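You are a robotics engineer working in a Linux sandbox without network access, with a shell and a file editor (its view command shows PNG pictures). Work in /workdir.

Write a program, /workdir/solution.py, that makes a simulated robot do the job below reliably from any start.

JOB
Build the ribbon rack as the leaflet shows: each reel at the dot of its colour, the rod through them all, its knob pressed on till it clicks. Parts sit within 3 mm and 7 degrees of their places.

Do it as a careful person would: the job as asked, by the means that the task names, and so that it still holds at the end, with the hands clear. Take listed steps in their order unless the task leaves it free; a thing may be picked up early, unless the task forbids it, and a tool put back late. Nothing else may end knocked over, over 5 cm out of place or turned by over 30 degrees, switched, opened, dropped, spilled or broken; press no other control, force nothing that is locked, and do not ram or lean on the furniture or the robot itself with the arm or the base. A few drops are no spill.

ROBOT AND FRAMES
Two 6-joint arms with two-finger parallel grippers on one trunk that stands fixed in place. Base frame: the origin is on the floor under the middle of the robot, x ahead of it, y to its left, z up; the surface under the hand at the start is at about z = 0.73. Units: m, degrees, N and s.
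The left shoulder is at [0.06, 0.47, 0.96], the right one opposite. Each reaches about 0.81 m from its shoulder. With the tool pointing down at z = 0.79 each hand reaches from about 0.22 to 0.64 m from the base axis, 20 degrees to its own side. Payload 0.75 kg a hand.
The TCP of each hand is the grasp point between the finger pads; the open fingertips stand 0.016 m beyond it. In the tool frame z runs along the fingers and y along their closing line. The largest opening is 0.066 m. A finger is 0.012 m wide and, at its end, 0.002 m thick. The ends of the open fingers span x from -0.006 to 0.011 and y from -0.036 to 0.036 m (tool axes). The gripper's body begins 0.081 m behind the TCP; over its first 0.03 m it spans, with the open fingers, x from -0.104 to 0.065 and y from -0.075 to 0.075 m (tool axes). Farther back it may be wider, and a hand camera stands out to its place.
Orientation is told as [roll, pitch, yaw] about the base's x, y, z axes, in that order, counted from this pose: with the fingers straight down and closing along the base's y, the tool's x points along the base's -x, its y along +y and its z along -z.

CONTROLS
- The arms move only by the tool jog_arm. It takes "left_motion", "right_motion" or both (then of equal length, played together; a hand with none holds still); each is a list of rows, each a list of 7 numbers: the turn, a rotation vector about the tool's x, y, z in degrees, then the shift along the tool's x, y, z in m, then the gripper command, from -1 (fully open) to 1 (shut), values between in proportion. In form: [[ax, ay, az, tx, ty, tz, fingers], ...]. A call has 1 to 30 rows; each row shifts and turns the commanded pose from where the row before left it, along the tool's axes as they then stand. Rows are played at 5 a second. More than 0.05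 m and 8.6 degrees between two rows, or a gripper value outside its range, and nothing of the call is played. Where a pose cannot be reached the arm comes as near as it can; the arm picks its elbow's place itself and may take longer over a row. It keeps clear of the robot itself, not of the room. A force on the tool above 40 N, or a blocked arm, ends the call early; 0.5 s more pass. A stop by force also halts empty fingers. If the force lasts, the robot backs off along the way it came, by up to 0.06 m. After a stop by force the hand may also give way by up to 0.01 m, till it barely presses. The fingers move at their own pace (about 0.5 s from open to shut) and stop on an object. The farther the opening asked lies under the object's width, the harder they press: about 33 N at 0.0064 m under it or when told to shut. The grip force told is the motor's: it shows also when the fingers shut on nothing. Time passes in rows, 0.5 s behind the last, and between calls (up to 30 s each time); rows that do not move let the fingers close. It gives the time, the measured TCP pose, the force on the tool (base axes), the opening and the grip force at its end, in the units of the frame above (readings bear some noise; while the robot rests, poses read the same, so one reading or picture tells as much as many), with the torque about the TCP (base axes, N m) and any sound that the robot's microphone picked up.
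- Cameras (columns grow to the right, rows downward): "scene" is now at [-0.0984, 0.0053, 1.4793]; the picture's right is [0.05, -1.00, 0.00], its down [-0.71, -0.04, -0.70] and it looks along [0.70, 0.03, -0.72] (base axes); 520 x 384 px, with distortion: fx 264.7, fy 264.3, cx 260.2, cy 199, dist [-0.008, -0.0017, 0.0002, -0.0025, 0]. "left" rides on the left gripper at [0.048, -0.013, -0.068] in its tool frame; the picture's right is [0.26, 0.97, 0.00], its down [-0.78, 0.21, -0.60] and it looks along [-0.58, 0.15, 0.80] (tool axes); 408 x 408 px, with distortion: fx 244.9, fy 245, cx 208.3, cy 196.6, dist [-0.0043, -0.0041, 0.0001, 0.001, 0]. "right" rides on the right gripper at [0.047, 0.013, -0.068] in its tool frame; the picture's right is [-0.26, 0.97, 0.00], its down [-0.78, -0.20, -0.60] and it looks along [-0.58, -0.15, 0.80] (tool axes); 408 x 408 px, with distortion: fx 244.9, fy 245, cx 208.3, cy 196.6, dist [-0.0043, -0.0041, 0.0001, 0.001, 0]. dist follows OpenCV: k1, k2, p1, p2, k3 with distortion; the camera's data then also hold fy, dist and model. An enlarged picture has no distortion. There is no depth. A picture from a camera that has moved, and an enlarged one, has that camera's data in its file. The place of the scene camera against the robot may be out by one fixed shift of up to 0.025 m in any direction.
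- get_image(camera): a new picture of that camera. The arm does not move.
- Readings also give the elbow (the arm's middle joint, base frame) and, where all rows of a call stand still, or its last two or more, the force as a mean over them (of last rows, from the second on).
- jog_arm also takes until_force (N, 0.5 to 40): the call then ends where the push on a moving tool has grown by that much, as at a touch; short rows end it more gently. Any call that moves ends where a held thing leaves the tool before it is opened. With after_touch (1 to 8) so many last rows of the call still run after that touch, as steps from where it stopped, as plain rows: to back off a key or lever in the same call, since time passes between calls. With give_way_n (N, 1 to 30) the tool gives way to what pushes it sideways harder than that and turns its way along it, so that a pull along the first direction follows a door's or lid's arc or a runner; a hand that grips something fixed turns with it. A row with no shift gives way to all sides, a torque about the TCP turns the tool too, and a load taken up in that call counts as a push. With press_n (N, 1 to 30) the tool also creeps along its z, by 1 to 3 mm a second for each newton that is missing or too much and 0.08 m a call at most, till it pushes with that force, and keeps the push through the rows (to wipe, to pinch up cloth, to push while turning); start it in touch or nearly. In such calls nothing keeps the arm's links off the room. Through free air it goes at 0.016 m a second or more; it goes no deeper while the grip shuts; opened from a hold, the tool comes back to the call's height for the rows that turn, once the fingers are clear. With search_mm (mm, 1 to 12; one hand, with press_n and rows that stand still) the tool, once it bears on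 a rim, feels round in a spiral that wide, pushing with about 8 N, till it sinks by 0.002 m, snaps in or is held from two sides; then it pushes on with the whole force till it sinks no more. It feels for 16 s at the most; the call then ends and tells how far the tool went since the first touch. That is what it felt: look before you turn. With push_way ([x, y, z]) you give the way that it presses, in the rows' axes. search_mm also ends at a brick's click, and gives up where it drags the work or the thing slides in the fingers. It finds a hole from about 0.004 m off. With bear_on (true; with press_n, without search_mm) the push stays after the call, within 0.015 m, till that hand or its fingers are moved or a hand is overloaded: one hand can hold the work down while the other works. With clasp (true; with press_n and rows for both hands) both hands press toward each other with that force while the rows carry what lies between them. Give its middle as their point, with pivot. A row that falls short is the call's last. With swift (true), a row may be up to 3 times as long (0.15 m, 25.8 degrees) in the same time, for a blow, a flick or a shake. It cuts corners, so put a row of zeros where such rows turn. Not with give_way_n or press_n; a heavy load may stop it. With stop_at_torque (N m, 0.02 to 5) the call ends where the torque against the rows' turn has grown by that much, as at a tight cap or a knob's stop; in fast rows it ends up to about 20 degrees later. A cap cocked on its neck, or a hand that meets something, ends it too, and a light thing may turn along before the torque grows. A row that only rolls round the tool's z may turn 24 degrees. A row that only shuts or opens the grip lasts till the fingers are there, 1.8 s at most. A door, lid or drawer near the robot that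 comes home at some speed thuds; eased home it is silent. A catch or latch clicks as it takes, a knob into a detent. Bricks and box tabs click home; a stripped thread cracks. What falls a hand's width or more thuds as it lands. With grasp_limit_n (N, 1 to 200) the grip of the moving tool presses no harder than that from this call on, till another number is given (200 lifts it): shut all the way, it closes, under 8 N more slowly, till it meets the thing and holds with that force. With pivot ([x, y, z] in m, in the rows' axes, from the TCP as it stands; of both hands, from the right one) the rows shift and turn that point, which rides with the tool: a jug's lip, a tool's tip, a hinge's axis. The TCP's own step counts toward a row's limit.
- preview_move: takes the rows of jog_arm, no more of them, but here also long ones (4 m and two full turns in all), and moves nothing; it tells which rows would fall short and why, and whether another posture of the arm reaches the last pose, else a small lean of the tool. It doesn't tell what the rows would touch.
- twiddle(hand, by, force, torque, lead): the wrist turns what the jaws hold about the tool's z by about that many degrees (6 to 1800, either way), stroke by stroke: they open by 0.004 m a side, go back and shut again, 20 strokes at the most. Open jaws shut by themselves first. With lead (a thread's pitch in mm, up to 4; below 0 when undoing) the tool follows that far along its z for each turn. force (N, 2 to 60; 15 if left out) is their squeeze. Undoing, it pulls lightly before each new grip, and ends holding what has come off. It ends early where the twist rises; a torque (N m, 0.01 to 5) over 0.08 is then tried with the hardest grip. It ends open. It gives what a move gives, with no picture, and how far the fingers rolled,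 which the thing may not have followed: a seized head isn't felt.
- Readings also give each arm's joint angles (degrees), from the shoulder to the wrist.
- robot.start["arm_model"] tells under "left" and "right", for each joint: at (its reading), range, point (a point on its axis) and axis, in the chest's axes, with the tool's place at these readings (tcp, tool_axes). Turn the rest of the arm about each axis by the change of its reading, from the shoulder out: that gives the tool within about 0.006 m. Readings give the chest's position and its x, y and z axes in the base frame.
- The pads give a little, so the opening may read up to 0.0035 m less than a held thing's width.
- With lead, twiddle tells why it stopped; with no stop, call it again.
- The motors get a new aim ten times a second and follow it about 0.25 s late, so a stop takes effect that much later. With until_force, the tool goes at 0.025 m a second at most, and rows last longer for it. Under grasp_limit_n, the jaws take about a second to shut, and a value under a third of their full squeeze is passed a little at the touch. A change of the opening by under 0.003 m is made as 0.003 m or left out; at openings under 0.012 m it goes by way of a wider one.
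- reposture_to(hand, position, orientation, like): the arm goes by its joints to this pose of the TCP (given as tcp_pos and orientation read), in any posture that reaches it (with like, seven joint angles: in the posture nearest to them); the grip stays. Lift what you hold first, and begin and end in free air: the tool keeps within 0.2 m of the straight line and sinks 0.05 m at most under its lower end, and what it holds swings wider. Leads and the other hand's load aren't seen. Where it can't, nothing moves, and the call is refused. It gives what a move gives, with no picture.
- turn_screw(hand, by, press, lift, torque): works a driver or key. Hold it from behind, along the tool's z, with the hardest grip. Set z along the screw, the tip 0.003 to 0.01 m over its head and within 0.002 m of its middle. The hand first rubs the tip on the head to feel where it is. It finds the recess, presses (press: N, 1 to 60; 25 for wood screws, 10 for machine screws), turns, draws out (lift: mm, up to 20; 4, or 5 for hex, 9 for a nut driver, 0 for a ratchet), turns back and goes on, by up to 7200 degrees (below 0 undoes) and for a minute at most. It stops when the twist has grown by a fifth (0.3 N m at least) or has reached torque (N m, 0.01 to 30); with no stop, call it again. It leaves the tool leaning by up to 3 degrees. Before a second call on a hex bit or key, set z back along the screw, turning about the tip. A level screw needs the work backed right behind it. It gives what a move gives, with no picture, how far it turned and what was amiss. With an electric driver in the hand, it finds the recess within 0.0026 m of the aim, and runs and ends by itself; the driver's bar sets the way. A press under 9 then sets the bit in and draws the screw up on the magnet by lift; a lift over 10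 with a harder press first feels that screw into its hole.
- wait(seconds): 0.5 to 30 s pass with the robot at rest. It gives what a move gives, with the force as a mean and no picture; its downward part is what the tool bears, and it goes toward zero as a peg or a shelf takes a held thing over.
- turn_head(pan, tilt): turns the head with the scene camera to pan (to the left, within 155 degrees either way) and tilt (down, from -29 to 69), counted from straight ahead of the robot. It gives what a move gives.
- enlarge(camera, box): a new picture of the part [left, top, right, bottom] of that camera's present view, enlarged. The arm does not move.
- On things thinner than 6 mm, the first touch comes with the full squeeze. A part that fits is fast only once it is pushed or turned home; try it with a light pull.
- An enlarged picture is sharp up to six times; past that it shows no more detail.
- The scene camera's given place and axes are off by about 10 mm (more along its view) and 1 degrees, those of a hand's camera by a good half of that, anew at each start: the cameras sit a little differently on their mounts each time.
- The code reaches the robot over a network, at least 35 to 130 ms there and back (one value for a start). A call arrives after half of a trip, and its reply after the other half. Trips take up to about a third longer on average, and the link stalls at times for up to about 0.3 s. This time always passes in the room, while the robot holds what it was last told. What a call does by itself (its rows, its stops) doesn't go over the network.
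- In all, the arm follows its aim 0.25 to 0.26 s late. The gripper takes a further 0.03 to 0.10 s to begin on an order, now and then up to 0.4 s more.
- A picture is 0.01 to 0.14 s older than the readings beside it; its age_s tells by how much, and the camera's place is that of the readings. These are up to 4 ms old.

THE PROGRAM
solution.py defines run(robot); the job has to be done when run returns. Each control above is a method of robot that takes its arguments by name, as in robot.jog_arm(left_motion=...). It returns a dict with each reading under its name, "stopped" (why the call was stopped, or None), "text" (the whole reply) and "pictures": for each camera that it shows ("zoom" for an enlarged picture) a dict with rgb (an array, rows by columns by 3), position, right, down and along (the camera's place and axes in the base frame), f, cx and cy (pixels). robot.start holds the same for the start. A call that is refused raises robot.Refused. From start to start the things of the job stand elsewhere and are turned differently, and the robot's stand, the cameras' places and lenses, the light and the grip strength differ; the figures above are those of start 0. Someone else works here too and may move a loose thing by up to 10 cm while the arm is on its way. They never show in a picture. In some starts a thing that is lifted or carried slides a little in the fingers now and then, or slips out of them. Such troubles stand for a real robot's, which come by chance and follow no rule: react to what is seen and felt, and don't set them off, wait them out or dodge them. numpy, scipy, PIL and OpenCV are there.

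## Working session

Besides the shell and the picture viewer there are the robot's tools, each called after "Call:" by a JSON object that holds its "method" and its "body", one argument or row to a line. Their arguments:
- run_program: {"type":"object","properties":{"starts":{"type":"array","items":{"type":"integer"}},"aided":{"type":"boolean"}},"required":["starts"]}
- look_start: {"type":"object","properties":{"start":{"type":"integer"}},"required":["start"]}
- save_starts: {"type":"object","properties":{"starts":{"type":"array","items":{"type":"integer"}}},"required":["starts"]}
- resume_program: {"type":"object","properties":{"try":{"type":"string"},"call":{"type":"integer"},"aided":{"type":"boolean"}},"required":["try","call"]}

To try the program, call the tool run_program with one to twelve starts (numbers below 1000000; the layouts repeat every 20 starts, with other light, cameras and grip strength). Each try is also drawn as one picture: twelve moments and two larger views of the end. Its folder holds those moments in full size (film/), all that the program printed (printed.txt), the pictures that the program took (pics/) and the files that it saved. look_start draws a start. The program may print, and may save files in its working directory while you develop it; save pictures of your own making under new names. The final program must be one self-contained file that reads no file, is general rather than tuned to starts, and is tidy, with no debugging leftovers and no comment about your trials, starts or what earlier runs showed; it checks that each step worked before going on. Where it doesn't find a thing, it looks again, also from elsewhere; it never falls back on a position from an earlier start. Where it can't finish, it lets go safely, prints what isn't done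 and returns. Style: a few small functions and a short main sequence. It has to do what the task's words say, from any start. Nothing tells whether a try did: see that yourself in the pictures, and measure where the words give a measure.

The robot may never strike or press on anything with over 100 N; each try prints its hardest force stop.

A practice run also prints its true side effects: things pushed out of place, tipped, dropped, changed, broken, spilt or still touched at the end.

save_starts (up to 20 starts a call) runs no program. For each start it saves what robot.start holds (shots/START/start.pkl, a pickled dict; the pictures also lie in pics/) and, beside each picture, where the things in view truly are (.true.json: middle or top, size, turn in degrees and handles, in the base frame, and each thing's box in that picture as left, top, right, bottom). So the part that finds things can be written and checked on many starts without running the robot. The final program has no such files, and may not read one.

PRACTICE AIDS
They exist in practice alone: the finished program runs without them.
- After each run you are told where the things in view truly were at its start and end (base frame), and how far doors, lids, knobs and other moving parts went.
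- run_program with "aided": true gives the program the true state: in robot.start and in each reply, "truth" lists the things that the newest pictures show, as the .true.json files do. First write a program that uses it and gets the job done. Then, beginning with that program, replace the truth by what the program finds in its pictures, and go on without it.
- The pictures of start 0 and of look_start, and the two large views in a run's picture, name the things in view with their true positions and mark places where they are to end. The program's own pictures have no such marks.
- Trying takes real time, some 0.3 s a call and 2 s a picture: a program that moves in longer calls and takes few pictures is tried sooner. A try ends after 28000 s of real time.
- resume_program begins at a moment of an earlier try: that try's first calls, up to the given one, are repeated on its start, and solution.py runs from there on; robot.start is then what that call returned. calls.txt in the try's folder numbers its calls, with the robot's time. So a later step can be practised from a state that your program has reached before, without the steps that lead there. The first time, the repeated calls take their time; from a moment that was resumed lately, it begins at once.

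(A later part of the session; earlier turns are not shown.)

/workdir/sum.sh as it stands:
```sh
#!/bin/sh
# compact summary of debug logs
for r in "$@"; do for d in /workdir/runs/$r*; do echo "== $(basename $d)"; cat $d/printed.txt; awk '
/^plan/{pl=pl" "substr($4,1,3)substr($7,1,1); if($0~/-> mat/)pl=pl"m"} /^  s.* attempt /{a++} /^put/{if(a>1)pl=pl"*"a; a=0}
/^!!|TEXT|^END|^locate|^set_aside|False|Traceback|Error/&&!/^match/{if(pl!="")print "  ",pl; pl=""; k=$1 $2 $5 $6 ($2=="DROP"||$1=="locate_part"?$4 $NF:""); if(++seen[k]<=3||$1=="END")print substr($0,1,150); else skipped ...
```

View /workdir/pics/ends_076.png

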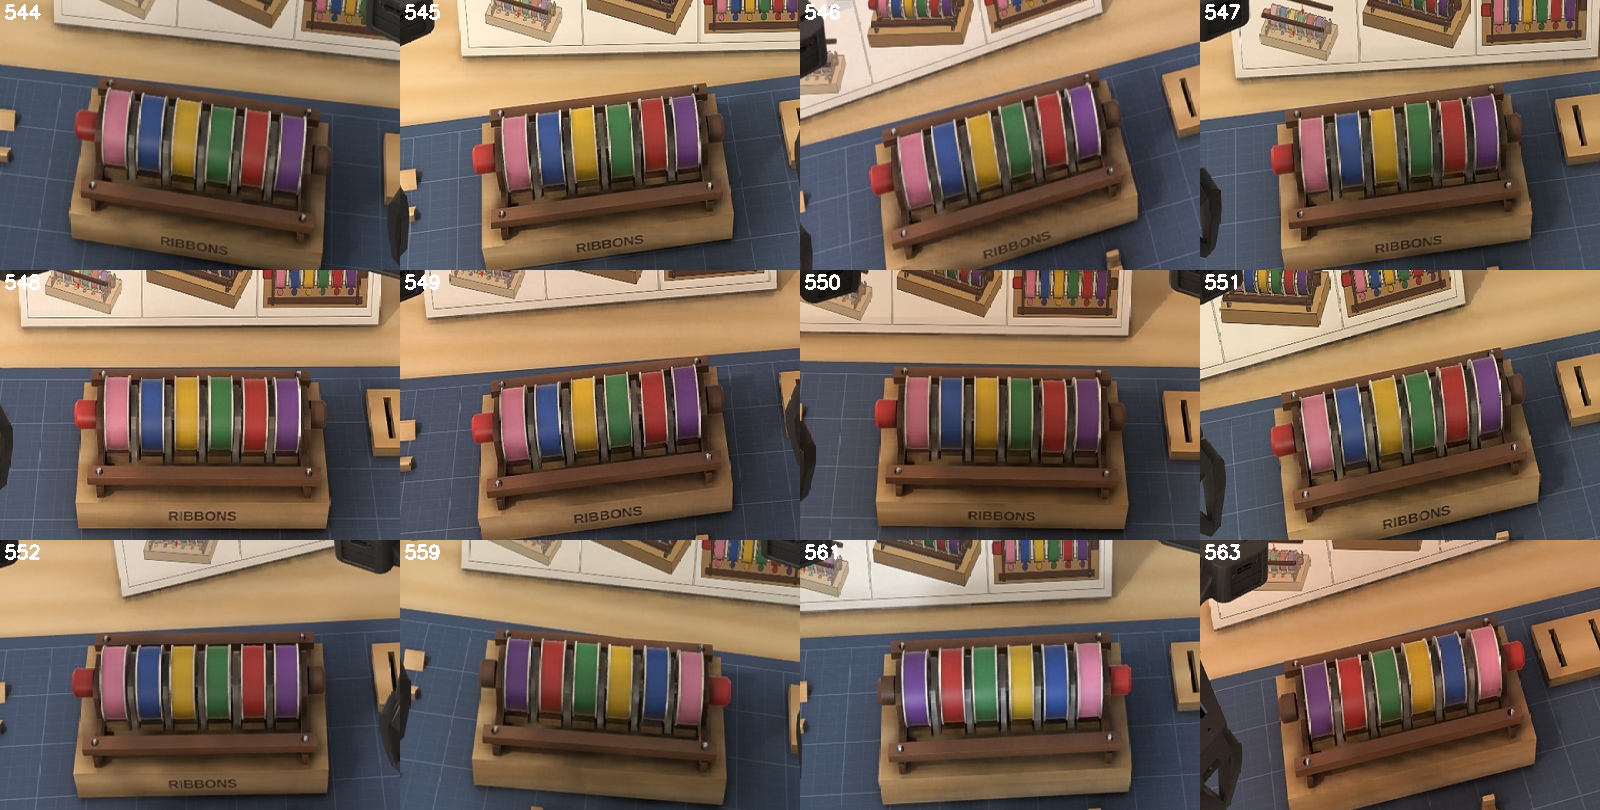

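```bash
cd /workdir && ./sum.sh 076 2>&1 | cut -c1-250 | tail -12; cat build.sh; cat ends.py; sed -n 740,790p runs/076_start544/log.txt | cut -c1-200 | head -5; grep -n -B12 -A25 'TEXT 752' runs/076_start544/log.txt | cut -c1-220
```

```text
   TEXT 910 heard: snap
    rair rail
END c1030 2215s
== 076_start563
    endr endr divr
   TEXT 169 stopped in row 21 (right hand): the held thing left the tool; the commanded pose is now the measured one
!! put c169 279s Missing divider
locate_part c180 304s divider mat [  0.1  29.8  37.0 -85.4 -68.8  50.3] world middle [450.1 -82.4 769.3]
    divrm divr divr divr*2 divr divr reel reer reelm reer reel reer reel reer reer reel rodrm rodl knolm knor
   TEXT 1072 heard: snap
    rair rair
END c1194 2427s
#!/bin/sh
# usage: build.sh [tail file]  (default: src/z_main.py)
cd /workdir; cat src/[a-y]_*.py ${1:-src/z_main.py} > solution.py; python3 -m py_compile solution.py
"""montage of the last head close-up of each run: ends.py NNN"""
import sys,glob,json,re,os,cv2,numpy as np
ims=[]
for d in sorted(glob.glob('/workdir/runs/%s*'%sys.argv[1])):
    fs=sorted(glob.glob(d+'/pics/*.png'),key=lambda f:int(re.findall(r'\d+',os.path.basename(f))[0]))
    z=([fs[0]]*2+[f for f in fs if 'zoom' in f])[-2]
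    im=cv2.imread(z); im=cv2.resize(im,(400,400),interpolation=cv2.INTER_AREA)[60:330]
    cv2.putText(im,d.split('start')[1],(4,18),0,.6,(255,255,255),2); ims.append(im)
while len(ims)%4: ims.append(ims[0]*0)
cv2.imwrite('/workdir/pics/ends_%s.png'%sys.argv[1],np.vstack([np.hstack(ims[k:k+4]) for k in range(0,len(ims),4)]))
215-  s156 c720 thread_rod r 0.89 | hand 0.2/0.1 | grasp 0.1/0.4 (0.67 88) | base 0.0/0.0 (0.99 543) miss [  0.5 -35.2   0.8   0.3  -0.1  -0.1]
216-  s157 c726 thread_rod r 0.87 | hand 0.4/0.1 | grasp 0.3/0.2 (0.44 34) | base 0.0/0.0 (0.98 606) miss [ 0.6 -0.1  0.4 -0.0 -0.1 -0.3]
217-  s158 c730 put r 0.86 | hand 0.3/0.1 | rod 0.5/0.2 (0.75 12) | base 0.0/0.0 (0.97 386)
218-put c730 1449s [('rod', array([ 0.8, -0.5,  0.5,  0.1, -0.1, -0.2]))] base [52.3 11.9 -2.1]
219-  s159 c735 inspect r 0.86 | hand 0.7/0.3 | base 0.3/0.0 (0.91 185)
220-  s160 c738 inspect l 0.88 | hand 1.5/0.1 | base 0.2/0.0 (0.95 767) | end 0.6/0.4 (0.84 157) | end 0.7/0.4 (0.78 193) | divider 0.3/0.2 (0.80 15) | divider 0.4/0.2 (0.69 13) | divider 0.4/0.0 (0.67 12) | divider 0.3/
221-inspect c738 1468s ok
222-work c738 1468s ok
223-plan c738 1468s knob cost 5.4 left tilt 35 across 22 at [-0.0  6.2 12.3] -> base [  0.0 116.0  59.0   0.0   0.0   0.0]
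224-  s161 c742 approach r 0.78 | hand 1.2/0.3 | base 0.5/0.1 (0.96 205)
225-  s162 c744 approach l 0.88 | hand 1.6/0.2 | knob 0.3/0.2 (1.00 21) | base 0.5/0.1 (1.00 54)
226-  s163 c746 straddle l 0.89 | hand 0.6/0.0 | knob 0.3/0.3 (1.00 23) | base 0.1/0.0 (1.00 32)
227:   TEXT 752 left hand out of reach, approached as far as the arm can: row 2 (row 2: the arm would meet the robot's body; short by 0.004 m and 1.0 degrees)
228-grasp c753 1491s knob open 21.1 grip err [-1.3 -0.6 -0.3 -0.2  0.1  0.4]
229-  s164 c754 take l 0.85 | hand 0.6/0.1 | knob 0.7/0.1 (0.89 28) | base 0.0/0.0 (1.00 4)
230-   TEXT 755 left hand out of reach, approached as far as the arm can: row 1 (row 1: the arm would meet the robot's body; short by 0.006 m and 1.0 degrees)
231-   TEXT 756 left hand out of reach, approached as far as the arm can: row 1 (row 1: the arm would meet the robot's body; short by 0.01 m and 0.0 degrees)
232-   TEXT 757 left hand out of reach, approached as far as the arm can: row 1 (row 1: the arm would meet the robot's body; short by 0.004 m and 0.0 degrees)
233-  s165 c761 attempt l 0.90 | hand 0.2/0.3 | grasp 0.3/0.3 (0.89 81) | base 0.4/0.0 (0.95 288) miss [-3.3 42.0 19.9 -0.3  0.8  0.0]
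234-  s166 c764 approach r 0.67 | hand 0.9/0.2 | rod 0.1/0.1 (0.00 0) | base 0.3/0.0 (0.99 95)
235-  s167 c766 straddle r 0.74 | hand 0.1/0.1 | rod 0.1/0.1 (0.00 0) | base 0.2/0.0 (0.96 94)
236-grasp c770 1546s rod open 20.7 grip err [-0.2 -0.7 -0.3 -0.0  0.0 -0.1]
237-  s168 c776 slip_on_knob l 0.88 | hand 0.6/0.1 | grasp 0.1/0.4 (0.89 63) | base 0.4/0.0 (0.97 362) miss [ 0.1 25.7 -0.5 -0.4  0.2  0.4]
238-  s169 c781 slip_on_knob l 0.87 | hand 0.5/0.1 | grasp 0.1/0.2 (0.85 60) | base 0.1/0.0 (0.96 374) miss [-1.3  4.7  1.1  0.4  0.0  0.1]
239-   TEXT 782 heard: snap
240-   both c782 [-0.4, 15.5, 0.9] [-1.1, -16.3, 1.2] snap None
241-   both c783 [-1.4, 2.6, 0.1] [-0.5, -1.9, 1.6] None None
242-  s170 c789 put l 0.83 | hand 0.3/0.1 | knob 1.5/0.1 (0.91 45) | base 0.1/0.0 (0.97 124)
243-put c789 1656s [('knob', array([-0.8,  1.1,  0.7,  0.3,  0.1,  0.0]))] base [52.3 12.1 -2.1]
244-  s171 c796 inspect r 0.85 | hand 0.7/0.2 | base 0.2/0.0 (0.95 187)
245-  s172 c799 inspect l 0.88 | hand 1.1/0.1 | base 0.1/0.0 (0.95 792) | end 0.6/0.2 (0.79 165) | end 0.4/1.1 (0.71 181) | divider 0.3/0.1 (0.79 14) | divider 0.4/0.1 (0.75 12) | divider 0.2/0.1 (0.75 8) | divider 0.2/0
246-inspect c799 1672s ok
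247-plan c799 1673s rail cost 5.9 right tilt 14 across 12 at [  -0.0 -105.9   14.0] -> base [50.0  0.0 48.0  0.0  0.0  0.0]
248-  s173 c803 approach l 0.90 | hand 0.9/0.2 | base 0.1/0.0 (0.97 167)
249-  s174 c805 approach r 0.83 | hand 1.4/0.3 | rail 0.3/0.2 (0.99 91) | base 0.3/0.0 (0.94 85)
250-  s175 c807 straddle r 0.87 | hand 0.2/0.1 | rail 0.2/0.2 (0.98 90) | base 0.1/0.0 (1.00 51)
251-grasp c813 1692s rail open 11.2 grip err [ 0.4  0.5  0.5 -0.2  0.2  0.2]
252-  s176 c814 take r 0.84 | hand 0.2/0.2 | rail 0.9/0.2 (0.94 69) | base 0.1/0.0 (1.00 26)
```

```bash
cd /workdir && cp -r src src_v14 && ./build.sh && cp solution.py clean_077.py && wc solution.py && awk 'length>120' solution.py | head; grep -nE 'open\(|pickle|truth|imwrite|np\.save|np\.load|print\(' solution.py; python3 -m pyflakes solution.py 2>&1 | head; cat src/a_head.py src/d_vision.py
```

```text
 1919 11777 93450 solution.py
1917:        print(f'Stopped: {trouble}. Not in place: {undone}.')
python3.13: No module named pyflakes
"""Builds the ribbon rack: ends, dividers, reels, rod, knob and rails, in the leaflet's order.

The arms' own readings are too coarse for the fits, so every grasp and placement is steered by
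eye: 3-D models of the mat, the parts and the fingers are fitted to the edges in the pictures.
Lengths are in millimetres and angles in degrees, except where the robot's controls are called.
"""
from collections import Counter, namedtuple
from contextlib import contextmanager, suppress
from functools import cache
from itertools import product

import cv2
import numpy as np
from scipy.ndimage import binary_erosion, median
from scipy.optimize import linear_sum_assignment
from scipy.spatial import ConvexHull
from scipy.spatial.transform import Rotation

X, Y, Z = np.eye(3)
RANDOM = np.random.default_rng(0)


class Stuck(Exception):
    """A step could not be done."""


class Missing(Exception):
    """A thing is not where it was thought to be."""

    def __init__(self, thing):
        super().__init__(thing.name)
        self.thing = thing


# ---------------------------------------------------------------- poses

def pose(at=(0, 0, 0), turn=(0, 0, 0)):
    """A 4 x 4 pose from a position and a rotation vector."""
    T = np.eye(4)
    T[:3, :3] = cv2.Rodrigues(np.radians(np.array(turn, float)))[0]
    T[:3, 3] = at
    return T


def turned(axis, angle):
    return pose(turn=np.asarray(axis) * angle)


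def raised(T, height):
    return pose(height * Z) @ T


def backed(T, way):
    return T @ pose(-way * Z)


def inverse(T):
    out = np.eye(4)
    out[:3, :3] = T[:3, :3].T
    out[:3, 3] = -T[:3, :3].T @ T[:3, 3]
    return out


def carry(T, points):
    return np.asarray(points, float) @ T[:3, :3].T + T[:3, 3]


def twist(T):
    """Position and rotation vector of a pose, as six numbers."""
    return np.r_[T[:3, 3], Rotation.from_matrix(T[:3, :3]).as_rotvec(degrees=True)]


def poses_from(steps):
    """Poses from rows of six numbers: position and rotation vector."""
    poses = np.tile(np.eye(4), (len(steps), 1, 1))
    poses[:, :3, :3] = Rotation.from_rotvec(steps[:, 3:], degrees=True).as_matrix()
    poses[:, :3, 3] = steps[:, :3]
    return poses


def variations(*ranges):
    """Poses for all combinations of six ranges, each given as (half its width, its step) or 0."""
    axes = [np.arange(-r[0], r[0] + 1e-6, r[1]) if r else [0.0] for r in ranges]
    return poses_from(np.stack(np.meshgrid(*axes), -1).reshape(-1, 6))


def between(A, B, share):
    step = twist(inverse(A) @ B) * share
    return A @ pose(step[:3], step[3:])


def apart(A, B):
    """The distance and the angle between two poses."""
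    step = twist(inverse(A) @ B)
    return np.linalg.norm(step[:3]), np.linalg.norm(step[3:])


def unit(v):
    return v / np.maximum(np.linalg.norm(v, axis=-1, keepdims=True), 1e-9)


# ---------------------------------------------------------------- fitting the shapes to pictures

class View:
    """One picture, freed of distortion, and the camera body that took it."""

    def __init__(self, picture, camera):
        self.camera = camera
        self.f, self.centre = picture['f'], np.array([picture['cx'], picture['cy']])
        rgb = np.ascontiguousarray(picture['rgb'])
        if 'dist' in picture:
            lens = np.array([[self.f, 0, self.centre[0]], [0, picture['fy'], self.centre[1]], [0, 0, 1]])
            ideal = lens.copy()
            ideal[1, 1] = self.f
            maps = cv2.initUndistortRectifyMap(lens, np.array(picture['dist'], float), None, ideal,
                                               rgb.shape[1::-1], cv2.CV_32FC1)
            rgb = cv2.remap(rgb, *maps, cv2.INTER_CUBIC, borderMode=cv2.BORDER_REPLICATE)
        self.rgb = rgb.astype(np.float32)
        self.size = np.array(rgb.shape[1::-1])

    def project(self, points):
        """Pixels of points given in the camera's frame."""
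        return self.f * points[..., :2] / np.maximum(points[..., 2:], 1e-3) + self.centre

    def inside(self, pixels, margin=2):
        return ((pixels > margin) & (pixels < self.size - 1 - margin)).all(-1)

    def colours(self, pixels):
        flat = pixels.reshape(len(pixels), -1, 2).astype(np.float32)
        found = cv2.remap(self.rgb, flat[..., 0], flat[..., 1], cv2.INTER_LINEAR, borderMode=cv2.BORDER_REPLICATE)
        return found.reshape(pixels.shape[:-1] + (3,))

    def rays(self, pixels):
        return np.c_[(pixels - self.centre) / self.f, np.ones(len(pixels))]

    def cast(self, bodies, pixels):
        return cast(bodies, self.camera.world, self.rays(pixels))


class Camera(Body):
    """One of the robot's cameras; `carrier` is the pose that the readings give for what it rides on."""

    def __init__(self, robot, name, parent=None, carrier=np.eye(4)):
        picture = robot.get_image(camera=name)['pictures'][name]
        axes = Rotation.from_matrix(np.c_[picture['right'], picture['down'], picture['along']])
        given = pose(np.array(picture['position']) * 1000, axes.as_rotvec(degrees=True))
        super().__init__(name, (), parent, inverse(carrier) @ given)
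        self.robot, self.given, self.first = robot, self.local, View(picture, self)

    def view(self):
        return View(self.robot.get_image(camera=self.name)['pictures'][self.name], self)

    def close_view(self, point, width):
        """An enlarged picture of about this width round a point of the world."""
        point = carry(inverse(self.world), point)
        size = int(np.clip(width * self.first.f / np.linalg.norm(point), 70, 380))
        left, top = (int(c) for c in np.clip(self.first.project(point) - size / 2, 0, self.first.size - size))
        reply = self.robot.enlarge(camera=self.name, box=[left, top, left + size, top + size])
        return View(reply['pictures']['zoom'], self)


class Marks:
    """The points on the model's edges that a view should show, and where the picture has them."""

    def __init__(self, view, bodies, wanted, gap=4):
        self.view, self.bodies = view, bodies
        rows = np.vstack([self.candidates(n, body, gap) for n, body in enumerate(bodies) if body in wanted])
        owner, point, pixel, across, distance, line = (rows[:, 0].astype(int), rows[:, 1:4], rows[:, 4:6],
                                                      rows[:, 6:8], rows[:, 8], rows[:, 9] > 0)
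        probes = pixel + across * np.array([0, -0.5, 0.5, -2.2, 2.2])[:, None, None]
        depth, paint, normal, _ = (a.reshape((5, len(rows)) + a.shape[1:])
                                   for a in view.cast(bodies, probes.reshape(-1, 2)))
        seen = (depth[:3].max(0) > distance - 0.6) & (depth[0] > distance - 0.6)
        steady = (paint[1] == paint[3]) & (paint[2] == paint[4]) & (paint[1:3] != UNKNOWN).all(0)
        crease = (paint[1] == paint[2]) & ((normal[1] * normal[2]).sum(1) < 0.8)
        shows = np.where(line, (paint == MAT).all(0), (paint[1] != paint[2]) | crease)
        keep = seen & steady & shows
        self.owner, self.point, self.across, self.line = owner[keep], point[keep], across[keep], line[keep]
        self.sides = paint[1:3, keep]
        self.plain = ~self.line & (crease[keep] | np.isin(self.sides, (HOLE, DOT)).any(0))

    def candidates(self, number, body, gap):
        T = body.within(self.view.camera)
        sight = inverse(T)[:3, 3] - body.edges[:, :3]
        first, second = body.edges[:, 6:9], body.edges[:, 9:12]
        faces = (first * sight).sum(1) > 0, (second * sight).sum(1) > 0
        bend = (first * second).sum(1)
        edges = body.edges[(faces[0] != faces[1]) | (faces[0] & faces[1] & ((bend < 0.8) | (bend > 0.9999)))]
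        at = carry(T, edges[:, :3])
        pixel = self.view.project(at)
        along = self.view.project(at + edges[:, 3:6] @ T[:3, :3].T * 0.1) - pixel
        across = unit(along[:, ::-1] * (1, -1))
        long_enough = np.linalg.norm(along, axis=1) * at[:, 2] / self.view.f > 0.025
        rows = np.c_[np.full(len(at), number), edges[:, :3], pixel, across, np.linalg.norm(at, axis=1),
                     (edges[:, 6:9] * edges[:, 9:12]).sum(1) > 0.9999]
        rows = rows[self.view.inside(pixel, 4) & (at[:, 2] > 15) & long_enough]
        cell = np.floor(rows[:, 4:6] / (gap * (1 + rows[:, 9:10]))) @ (1, 4096)
        return rows[np.unique(cell * 64 + np.floor(np.abs(rows[:, 6]) * 3), return_index=True)[1]]

    def in_camera(self):
        frames = np.array([body.within(self.view.camera) for body in self.bodies])[self.owner]
        return np.einsum('nij,nj->ni', frames[:, :3, :3], self.point) + frames[:, :3, 3]

    def way(self):
        """The change of colour expected across each edge; brightness counts little, since shade alters it."""
        expected = PAINT_LOGS[self.sides[1]] - PAINT_LOGS[self.sides[0]]
        return unit(expected - 0.75 * expected.mean(1, keepdims=True))

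    def edginess(self, rgb):
        """For a profile of colours across each point: how much each step is like the expected edge, and its slope."""
        log = np.log(rgb + 25)
        before, after = (log[:, 1:-11] + log[:, 3:-9]) / 2, (log[:, 9:-3] + log[:, 11:-1]) / 2
        way, change, rise = self.way(), after - before, rgb[:, 7:-5] - rgb[:, 5:-7]
        score = np.einsum('nsc,nc->ns', change, way)
        score -= 0.5 * np.linalg.norm(hue(change) - hue(way)[:, None] * score[..., None], axis=2)
        slope = np.abs(np.einsum('nsc,nc->ns', rise, unit(change[np.arange(len(score)), score.argmax(1)])))
        browner = np.where(self.sides[1] == BROWN, 1, -1)[:, None] * (change @ (0.5, -1, 0.5))
        kinds = [self.line[:, None], self.plain[:, None], np.isin(self.sides, (WOOD, BROWN)).all(0)[:, None]]
        scores = [(log[:, 6:-6] - np.maximum(before, after)).mean(2) * 6,
                  np.linalg.norm(log[:, 8:-4] - log[:, 4:-8], axis=2) * 0.6,
                  1.5 * browner + 0.25 * np.abs(change.mean(2))]
        slopes = [(2 * log[:, 6:-6] - before - after).mean(2), np.linalg.norm(rise, axis=2), slope]
        return np.select(kinds, scores, score), np.select(kinds, slopes, slope)

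    def search(self, reach):
        """Looks up to `reach` pixels to both sides of each point for an edge of the expected colours."""
        pixel = self.view.project(self.in_camera())
        steps = np.arange(-2 * reach - 6, 2 * reach + 7) / 2
        line = pixel[:, None] + steps[:, None] * self.across[:, None]
        along = self.across[:, None, ::-1] * (1, -1)
        score, slope = self.edginess(sum(self.view.colours(line + k * along) for k in (-1.2, 0, 1.2)) / 3)
        steps, rows = steps[6:-6], np.arange(len(score))
        best = (score * (1 - 0.3 * (steps / reach) ** 2)).argmax(1)
        peak = np.where(np.abs(np.arange(len(steps)) - best[:, None]) <= 3, slope, -np.inf).argmax(1)
        inner = np.clip(peak, 1, len(steps) - 2)
        a, b, c = (slope[rows, inner + k] for k in (-1, 0, 1))
        shift = steps[inner] + 0.5 * np.clip((a - c) / np.minimum(2 * (a - 2 * b + c), -1e-6), -1, 1)
        self.found = pixel + shift[:, None] * self.across
        self.weight = np.clip((score[rows, best] - 0.06) / 0.15, 0, 1) * (peak == inner)
        self.weight *= np.where(self.plain, 0.4 * (reach <= 4), 1) * self.view.inside(self.found)

    def misses(self):
        return ((self.view.project(self.in_camera()) - self.found) * self.across).sum(1)

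    def slopes(self, free):
        """How each miss changes as each free body shifts and turns in its own frame."""
        at = self.in_camera()
        pull = np.c_[self.across, -(self.across * at[:, :2]).sum(1) / at[:, 2]] * self.view.f / at[:, 2:]
        blocks = []
        for body in free:
            T = body.within(self.view.camera)
            sign = np.array([b.rides_on(body) for b in self.bodies])[self.owner] * 1.0
            sign -= self.view.camera.rides_on(body)
            blocks.append(sign[:, None] * np.c_[pull @ T[:3, :3],
                                                np.radians(np.cross(at - T[:3, 3], pull) @ T[:3, :3])])
        return np.hstack(blocks)


def sweep(view, bodies, wanted, body, locals_, width):
    """Puts the body at the one of these local poses where the picture's contrasts fit best; returns the score."""
    marks = Marks(view, bodies, wanted, max(5, width))
    use = ~marks.plain & ~marks.line
    if use.sum() < 8:
        return 0.0
    use = np.flatnonzero(use)[::use.sum() // 400 + 1]
    at, across, way = marks.in_camera()[use], marks.across[use], marks.way()[use]
    T = body.parent.within(view.camera) if body.parent else inverse(view.camera.world)
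    moves = T @ locals_ @ inverse(T @ body.local)
    if view.camera.rides_on(body):
        moves = np.linalg.inv(moves)
    log = cv2.GaussianBlur(np.log(view.rgb + 25), (0, 0), width * 0.6)
    scores = []
    for chunk in np.array_split(moves, len(moves) // 500 + 1):
        pixel = view.project(at @ chunk[:, :3, :3].transpose(0, 2, 1) + chunk[:, None, :3, 3])
        after, before = (cv2.remap(log, (pixel + s * width * across).astype(np.float32), None, cv2.INTER_LINEAR)
                         for s in (1, -1))
        scores.append((np.tanh(((after - before) * way).sum(2) / 0.35) * view.inside(pixel, width)).mean(1))
    scores = np.concatenate(scores)
    body.local = np.array(locals_[scores.argmax()])
    return scores.max()


def hue(log):
    return log - log.mean(-1, keepdims=True)


def unlikeness(difference):
    """The size of a difference of log colours; brightness counts least, green against purple most."""
    return np.linalg.norm(difference @ np.array([(0.2, 0.2, 0.2), (0.9, 0, -0.9), (1.1, -2.2, 1.1)]).T, axis=-1)


class Fit:
    """Moves the free bodies, each within its given spread, till the model's edges lie on the pictures'."""

    def __init__(self, views, bodies, free, wanted=None, reaches=(12, 7, 4, 3)):
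        self.free = list(free)
        start = [body.local.copy() for body in free]
        firmness = 1 / np.maximum(np.concatenate(list(free.values())), 1e-3) ** 2
        for reach in reaches:
            self.marks = [Marks(view, bodies, wanted or bodies, 6 if reach > 4 else 4) for view in views]
            self.marks = [m for m in self.marks if len(m.owner)]
            for m in self.marks:
                m.search(reach)
            for scale in np.array([0.6, 0.35, 0.2, 0.15]) * reach:
                matrix = np.diag(firmness)
                vector = firmness * np.concatenate([twist(inverse(s) @ b.local) for s, b in zip(start, free)])
                for m in self.marks:
                    miss, slopes = m.misses(), m.slopes(self.free)
                    weight = m.weight / (1 + (miss / scale) ** 2) ** 2 / max(1, scale) ** 2
                    matrix += slopes.T @ (slopes * weight[:, None])
                    vector += slopes.T @ (miss * weight)
                for body, step in zip(free, -np.linalg.solve(matrix, vector).reshape(-1, 6)):
                    body.local = body.local @ pose(step[:3], step[3:])
        self.covariance = np.linalg.inv(matrix)

    def agreement(self, *bodies, faint=False):
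        """The share of these bodies' edge points that the pictures bear out, and how many there are in all."""
        good = total = 0
        for m in self.marks:
            mine = np.isin(m.owner, [n for n, b in enumerate(m.bodies) if b in bodies or not bodies])
            mine &= faint | ~m.plain
            good += (mine & (m.weight > 0.3 - 0.2 * m.plain) & (np.abs(m.misses()) < 1.2)).sum()
            total += mine.sum()
        return good / max(total, 1), total

    def denies(self, body):
        """Whether the pictures should show the body, and don't."""
        share, total = self.agreement(body)
        return share * total < 0.4 * total - 5


class Sighting:
    """A picture's colours set against those that the model expects, kept as they were when it was taken."""

    def __init__(self, view, bodies):
        self.view, self.back = view, inverse(view.camera.world)
        log = np.log(cv2.GaussianBlur(view.rgb, (0, 0), 0.7)[::2, ::2] + 25)
        pixels = 2.0 * np.argwhere(np.ones(log.shape[:2]))[:, ::-1]
        depth, paint, normal, solid = (a.reshape(log.shape[:2] + a.shape[1:]) for a in view.cast(bodies, pixels))
        self.depth, self.solid = depth, solid
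        tints = [np.median(log[paint == p] - PAINT_LOGS[p], 0) for p in (MAT, WOOD) if (paint == p).sum() > 200]
        untinted = log[:, :, None] - hue(np.mean(tints or [np.zeros(3)], 0))
        self.unlike = np.min([unlikeness(untinted - np.log((np.exp(PAINT_LOGS) - 25) * light + 25))
                              for light in (0.45, 0.7, 1.1)], 0)
        usual = np.minimum(np.take_along_axis(self.unlike, paint[..., None], 2), 0.55)
        faces, face = np.unique(solid * 4096 + (normal @ (900, 130, 20)).round().astype(int), return_inverse=True)
        face = face.reshape(solid.shape)
        typical = np.stack([median(log[..., c], face, np.arange(len(faces))) for c in range(3)], -1)[face]
        foreign = np.minimum(np.minimum(usual, self.unlike[..., [BLACK]]), unlikeness(log - typical)[..., None] + 0.05)
        border = cv2.morphologyEx(paint.astype(np.uint8), cv2.MORPH_GRADIENT, np.ones((3, 3)))
        known = (paint > DOT) & (paint != BLACK) & (border == 0)
        self.evidence = np.clip((foreign - self.unlike) / 0.15, 0, 1) + np.clip((usual - self.unlike) / 0.4, -0.5, 0)
        self.evidence *= known[..., None]

    def support(self, skin, poses):
        """How well the picture bears out a part, given by points of its skin, at each of these poses."""
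        T = (self.back @ poses).astype(np.float32)
        turns = T[:, :3, :3].transpose(0, 2, 1)
        at = skin[:, :3] @ turns + T[:, None, :3, 3]
        distance = np.linalg.norm(at, axis=2)
        facing = np.maximum(0, -(skin[:, 3:6] @ turns * at).sum(2) / distance)
        pixel = self.view.project(at)
        column, row = np.moveaxis(np.clip(pixel / 2 + 0.5, 0, self.view.size // 2 - 1).astype(int), 2, 0)
        shows = self.view.inside(pixel) & (distance < self.depth[row, column] + 3)
        return (facing * shows * self.evidence[row, column, skin[:, 6].astype(int)]).mean(1) * 4

    def hints(self, skin, turns):
        """Poses with these turns that put some point of the skin on a likely pixel, resting on what is behind it."""
        likely = np.maximum(self.evidence[..., np.unique(skin[:, 6]).astype(int)].max(2), 0) * (self.depth < 1500)
        likely = (cv2.blur(likely, (3, 3)) ** 3 * likely).ravel() + 1e-9
        row, column = np.divmod(RANDOM.choice(len(likely), len(turns), p=likely / likely.sum()), self.depth.shape[1])
        eye = inverse(self.back)[:3, 3]
        rays = unit(self.view.rays(2 * np.c_[column, row])) @ self.back[:3, :3]
        points = skin[:200, :3] @ turns[:, :3, :3].transpose(0, 2, 1)
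        chosen = points[np.arange(len(turns)), RANDOM.integers(200, size=len(turns))]
        height = chosen[:, 2] - points[..., 2].min(1)
        reach = np.minimum(self.depth[row, column], 1500) - height / np.maximum(-rays[:, 2], 0.2)
        poses = turns.copy()
        poses[:, :3, 3] = eye + rays * reach[:, None] - chosen
        return poses
```

```bash
cd /workdir && cat src/z_main.py; grep -n '#' solution.py | cut -c1-170
```

```text
# ---------------------------------------------------------------- the job

Step = namedtuple('Step', 'part goal stops')


def calibrate(bench, arm):
    """Shows the hand's camera the fingers, at two openings and before various things, till its mount is known."""
    shots = []
    for heading, tilt in (0, 35), (-30, 20), (10, 55), (-60, 35):
        travel(bench, arm, bench.kit.mat.world @ post((-20, arm.side * 200, 170), arm.side * heading, tilt))
        for width in 28, FULL_OPENING:
            arm.set_fingers(width)
            shots.append((arm.camera.view(), finger_pair(arm.opening, arm.hand)))
        if bench.calibrate(arm, shots):
            return


def survey(bench):
    """Finds the mat, the base and the leaflet, and learns how the cameras sit and how the arms' readings err."""
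    if not bench.find_mat():
        travel_both(bench, {arm: post((330, arm.side * 480, 1020), 0, 10) for arm in bench.arms})
        if not bench.find_mat():
            raise Stuck('the mat was not found')
    bench.find_base()
    for arm in bench.arms:
        calibrate(bench, arm)
        for (x, y, z), heading, tilt in ((-20, 200, 170), 0, 10), ((40, 330, 160), -90, 20), ((-40, 300, 170), -40, 20):
            travel(bench, arm, bench.kit.mat.world @ post((x, arm.side * y, z), arm.side * heading, tilt))
            bench.look(arm)
    locate_base(bench)
    bench.find_leaflet()


def colour_costs(bench, spots, middle):
    """For each spot, which is a list of solids, how unlike each paint it looks."""
    costs, seen = np.zeros((len(spots), len(PAINTS))), np.zeros(len(spots))
    for x, y, heading in ((-110, 0, 0), (-70, 50, -30), (-70, -50, 30), (-140, 30, 0), (-30, 90, -60)):
        travel(bench, bench.left, post(middle + (x, y, 150), heading, 10))
        bench.look(bench.left, {bench.kit.base: SLIDING}, [(bench.head, middle, 300)])
        for sighting in (Sighting(view, bench.bodies) for view in bench.views):
            for k, spot in enumerate(spots):
                shows = binary_erosion(np.isin(sighting.solid, [id(solid) for solid in spot]))
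                costs[k] += np.minimum(sighting.unlike[shows], 0.7).sum(0)
                seen[k] += shows.sum()
        if seen.min() > 8:
            break
    if (seen <= 8).sum() > len(spots) // 6:
        raise Stuck('the colours could not be seen')
    return costs / np.maximum(seen, 8)[:, None]


def share_colours(costs):
    return [COLOURS[k] for k in linear_sum_assignment(costs[:, COLOURS])[1]]


def match_reels(bench):
    """Returns the reels in the order of the dots that have their colours, and whether the base is turned round."""
    kit = bench.kit
    ribbons = [[solid for solid in reel.solids if solid.paint == DOT] for reel in kit.reels]
    colours = share_colours(colour_costs(bench, ribbons, np.mean([reel.world[:3, 3] for reel in kit.reels], 0)))
    for ribbon, colour in zip(ribbons, colours):
        for solid in ribbon:
            solid.paint = colour
    dots = [solid for solid in kit.base.solids if solid.paint == DOT]
    costs = colour_costs(bench, [[dot] for dot in dots], carry(kit.base.world, BASE_TOP * Z))
    row = (costs[:, WOOD] - costs[:, COLOURS].min(1)).reshape(6, 2).sum(0).argmax()
    for dot, blank, colour in zip(dots[row::2], dots[1 - row::2], share_colours(costs[row::2])):
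        dot.paint, blank.paint = colour, WOOD
    return [kit.reels[colours.index(dot.paint)] for dot in dots[row::2]], row == 1


def leaflet_steps(kit, reels, turned_round):
    """The leaflet's steps in two stages; the second one locks in the parts of the first."""
    slots = [kit.on_base(0, slot_y(k), SLOT_FLOOR) for k in (6, 0, 5, 4, 3, 2, 1)]
    bays = [kit.on_base(0, slot_y(k + 0.5), AXLE) for k in range(6)]
    standing = [Step(plate, slot, slots) for plate, slot in zip(kit.ends + kit.dividers, slots)]
    standing += [Step(reel, bay, bays) for reel, bay in zip(reels, bays)]
    rests = [Place(kit.mat, kit.rod.local @ turned(Z, turn)) for turn in (0, 180)]
    rod = Step(kit.rod, kit.on_base(0, -1, AXLE - 1, 180 * turned_round), rests)
    knob = Step(kit.knob, kit.on_base(0, 116, AXLE - 1, 180 * turned_round), [])
    return standing + [rod], [knob] + [Step(rail, kit.on_base(x, 0, 48), []) for rail, x in zip(kit.rails, (50, -50))]


def open_steps(steps):
    return [step for step in steps if not getattr(step.part, 'clicked', step.part.sits(step.goal))]


def advance(bench, step):
    """Brings a part one leg nearer to its goal."""
    if step.part is bench.kit.knob and step.part.sits(step.goal, 9, 15):
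        return press_home(bench)
    others = [part for part in bench.kit.parts if part is not step.part]
    stops = [stop for stop in step.stops if not any(part.sits(stop, 8, 180) for part in others)]
    way = plan(bench, step.part, step.goal, stops)
    take(bench, step.part, way)
    put(bench, way.arm, way.place)
    if way.place is step.goal:
        for arm in bench.arms:
            arm.setbacks.clear()


def inspect(bench):
    """Looks over the rack from both sides and from above; raises Missing for a part that is no longer in it."""
    base = bench.kit.base
    parts = [part for part in bench.kit.parts if part.parent is base]
    before = [part.local for part in parts]
    rise(bench)
    travel_both(bench, {arm: base.world @ post((-110, arm.side * 190, 150), -arm.side * 60, 15) for arm in bench.arms})
    bench.check(bench.right, {base: SLIDING})
    closely = [(camera, carry(base.world, (0, 0, AXLE)), 300) for camera in (bench.head, bench.right.camera)]
    bench.check(bench.left, {base: SLIDING, **dict.fromkeys(parts, RESTING)}, closely)
    restore(parts, before)


def work(bench, steps):
    """Works at the first open step till none is left, and makes good what goes wrong on the way."""
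    parts, effort, trouble = [step.part for step in steps], Counter(), None
    while max(effort.values(), default=0) < 24:
        part = next((step.part for step in open_steps(steps)), None)
        effort[part] += 1
        try:
            recover(bench)
            if not (left := open_steps(steps)):
                return inspect(bench)
            if left[0].part in (bench.kit.rod, bench.kit.rails[0]):
                inspect(bench)
            draw_base(bench)
            advance(bench, left[0])
        except Missing as missing:
            bench.lost.append(missing.thing if missing.thing in parts else bench.kit.base)
            trouble = f'the {missing} keeps going astray'
        except Stuck as stuck:
            effort[part] += 5
            trouble = stuck
        else:
            continue
        if effort[part] > 5:
            for arm in bench.arms:
                arm.setbacks.append(arm.hand.local)
    raise Stuck(trouble)


def withdraw(bench):
    """Puts down whatever is still held and takes the hands clear."""
    for put_down, arm in product((set_aside, leave), bench.arms):
        with suppress(Stuck, Missing):
            if arm.held:
                put_down(bench, arm)
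    for clear in rise, step_aside:
        with suppress(Stuck, Missing):
            clear(bench)


def run(robot):
    bench, stages = Bench(robot), []
    try:
        survey(bench)
        stages = leaflet_steps(bench.kit, *match_reels(bench))
        for steps in stages:
            work(bench, steps)
    except Stuck as trouble:
        left = Counter(step.part.name for steps in stages for step in open_steps(steps))
        undone = ', '.join(f'{n} x {name}' for name, n in left.items()) or 'not known'
        print(f'Stopped: {trouble}. Not in place: {undone}.')
    finally:
        withdraw(bench)
35:# ---------------------------------------------------------------- poses
102:# ---------------------------------------------------------------- shapes
242:# ---------------------------------------------------------------- the kit
338:# For each kind of part: the grips to fit it with, and further ones to pick it up however it has fallen.
450:# ---------------------------------------------------------------- fitting the shapes to pictures
731:# ---------------------------------------------------------------- the arms
973:# ---------------------------------------------------------------- looking
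975:# How far a body may have shifted and turned along its own axes since it was last seen.
1184:# ---------------------------------------------------------------- choosing grips and ways
1303:# ---------------------------------------------------------------- moving the hands
1422:# ---------------------------------------------------------------- fitting the parts
1703:# ---------------------------------------------------------------- finding what has gone astray
1754:# ---------------------------------------------------------------- the job
```

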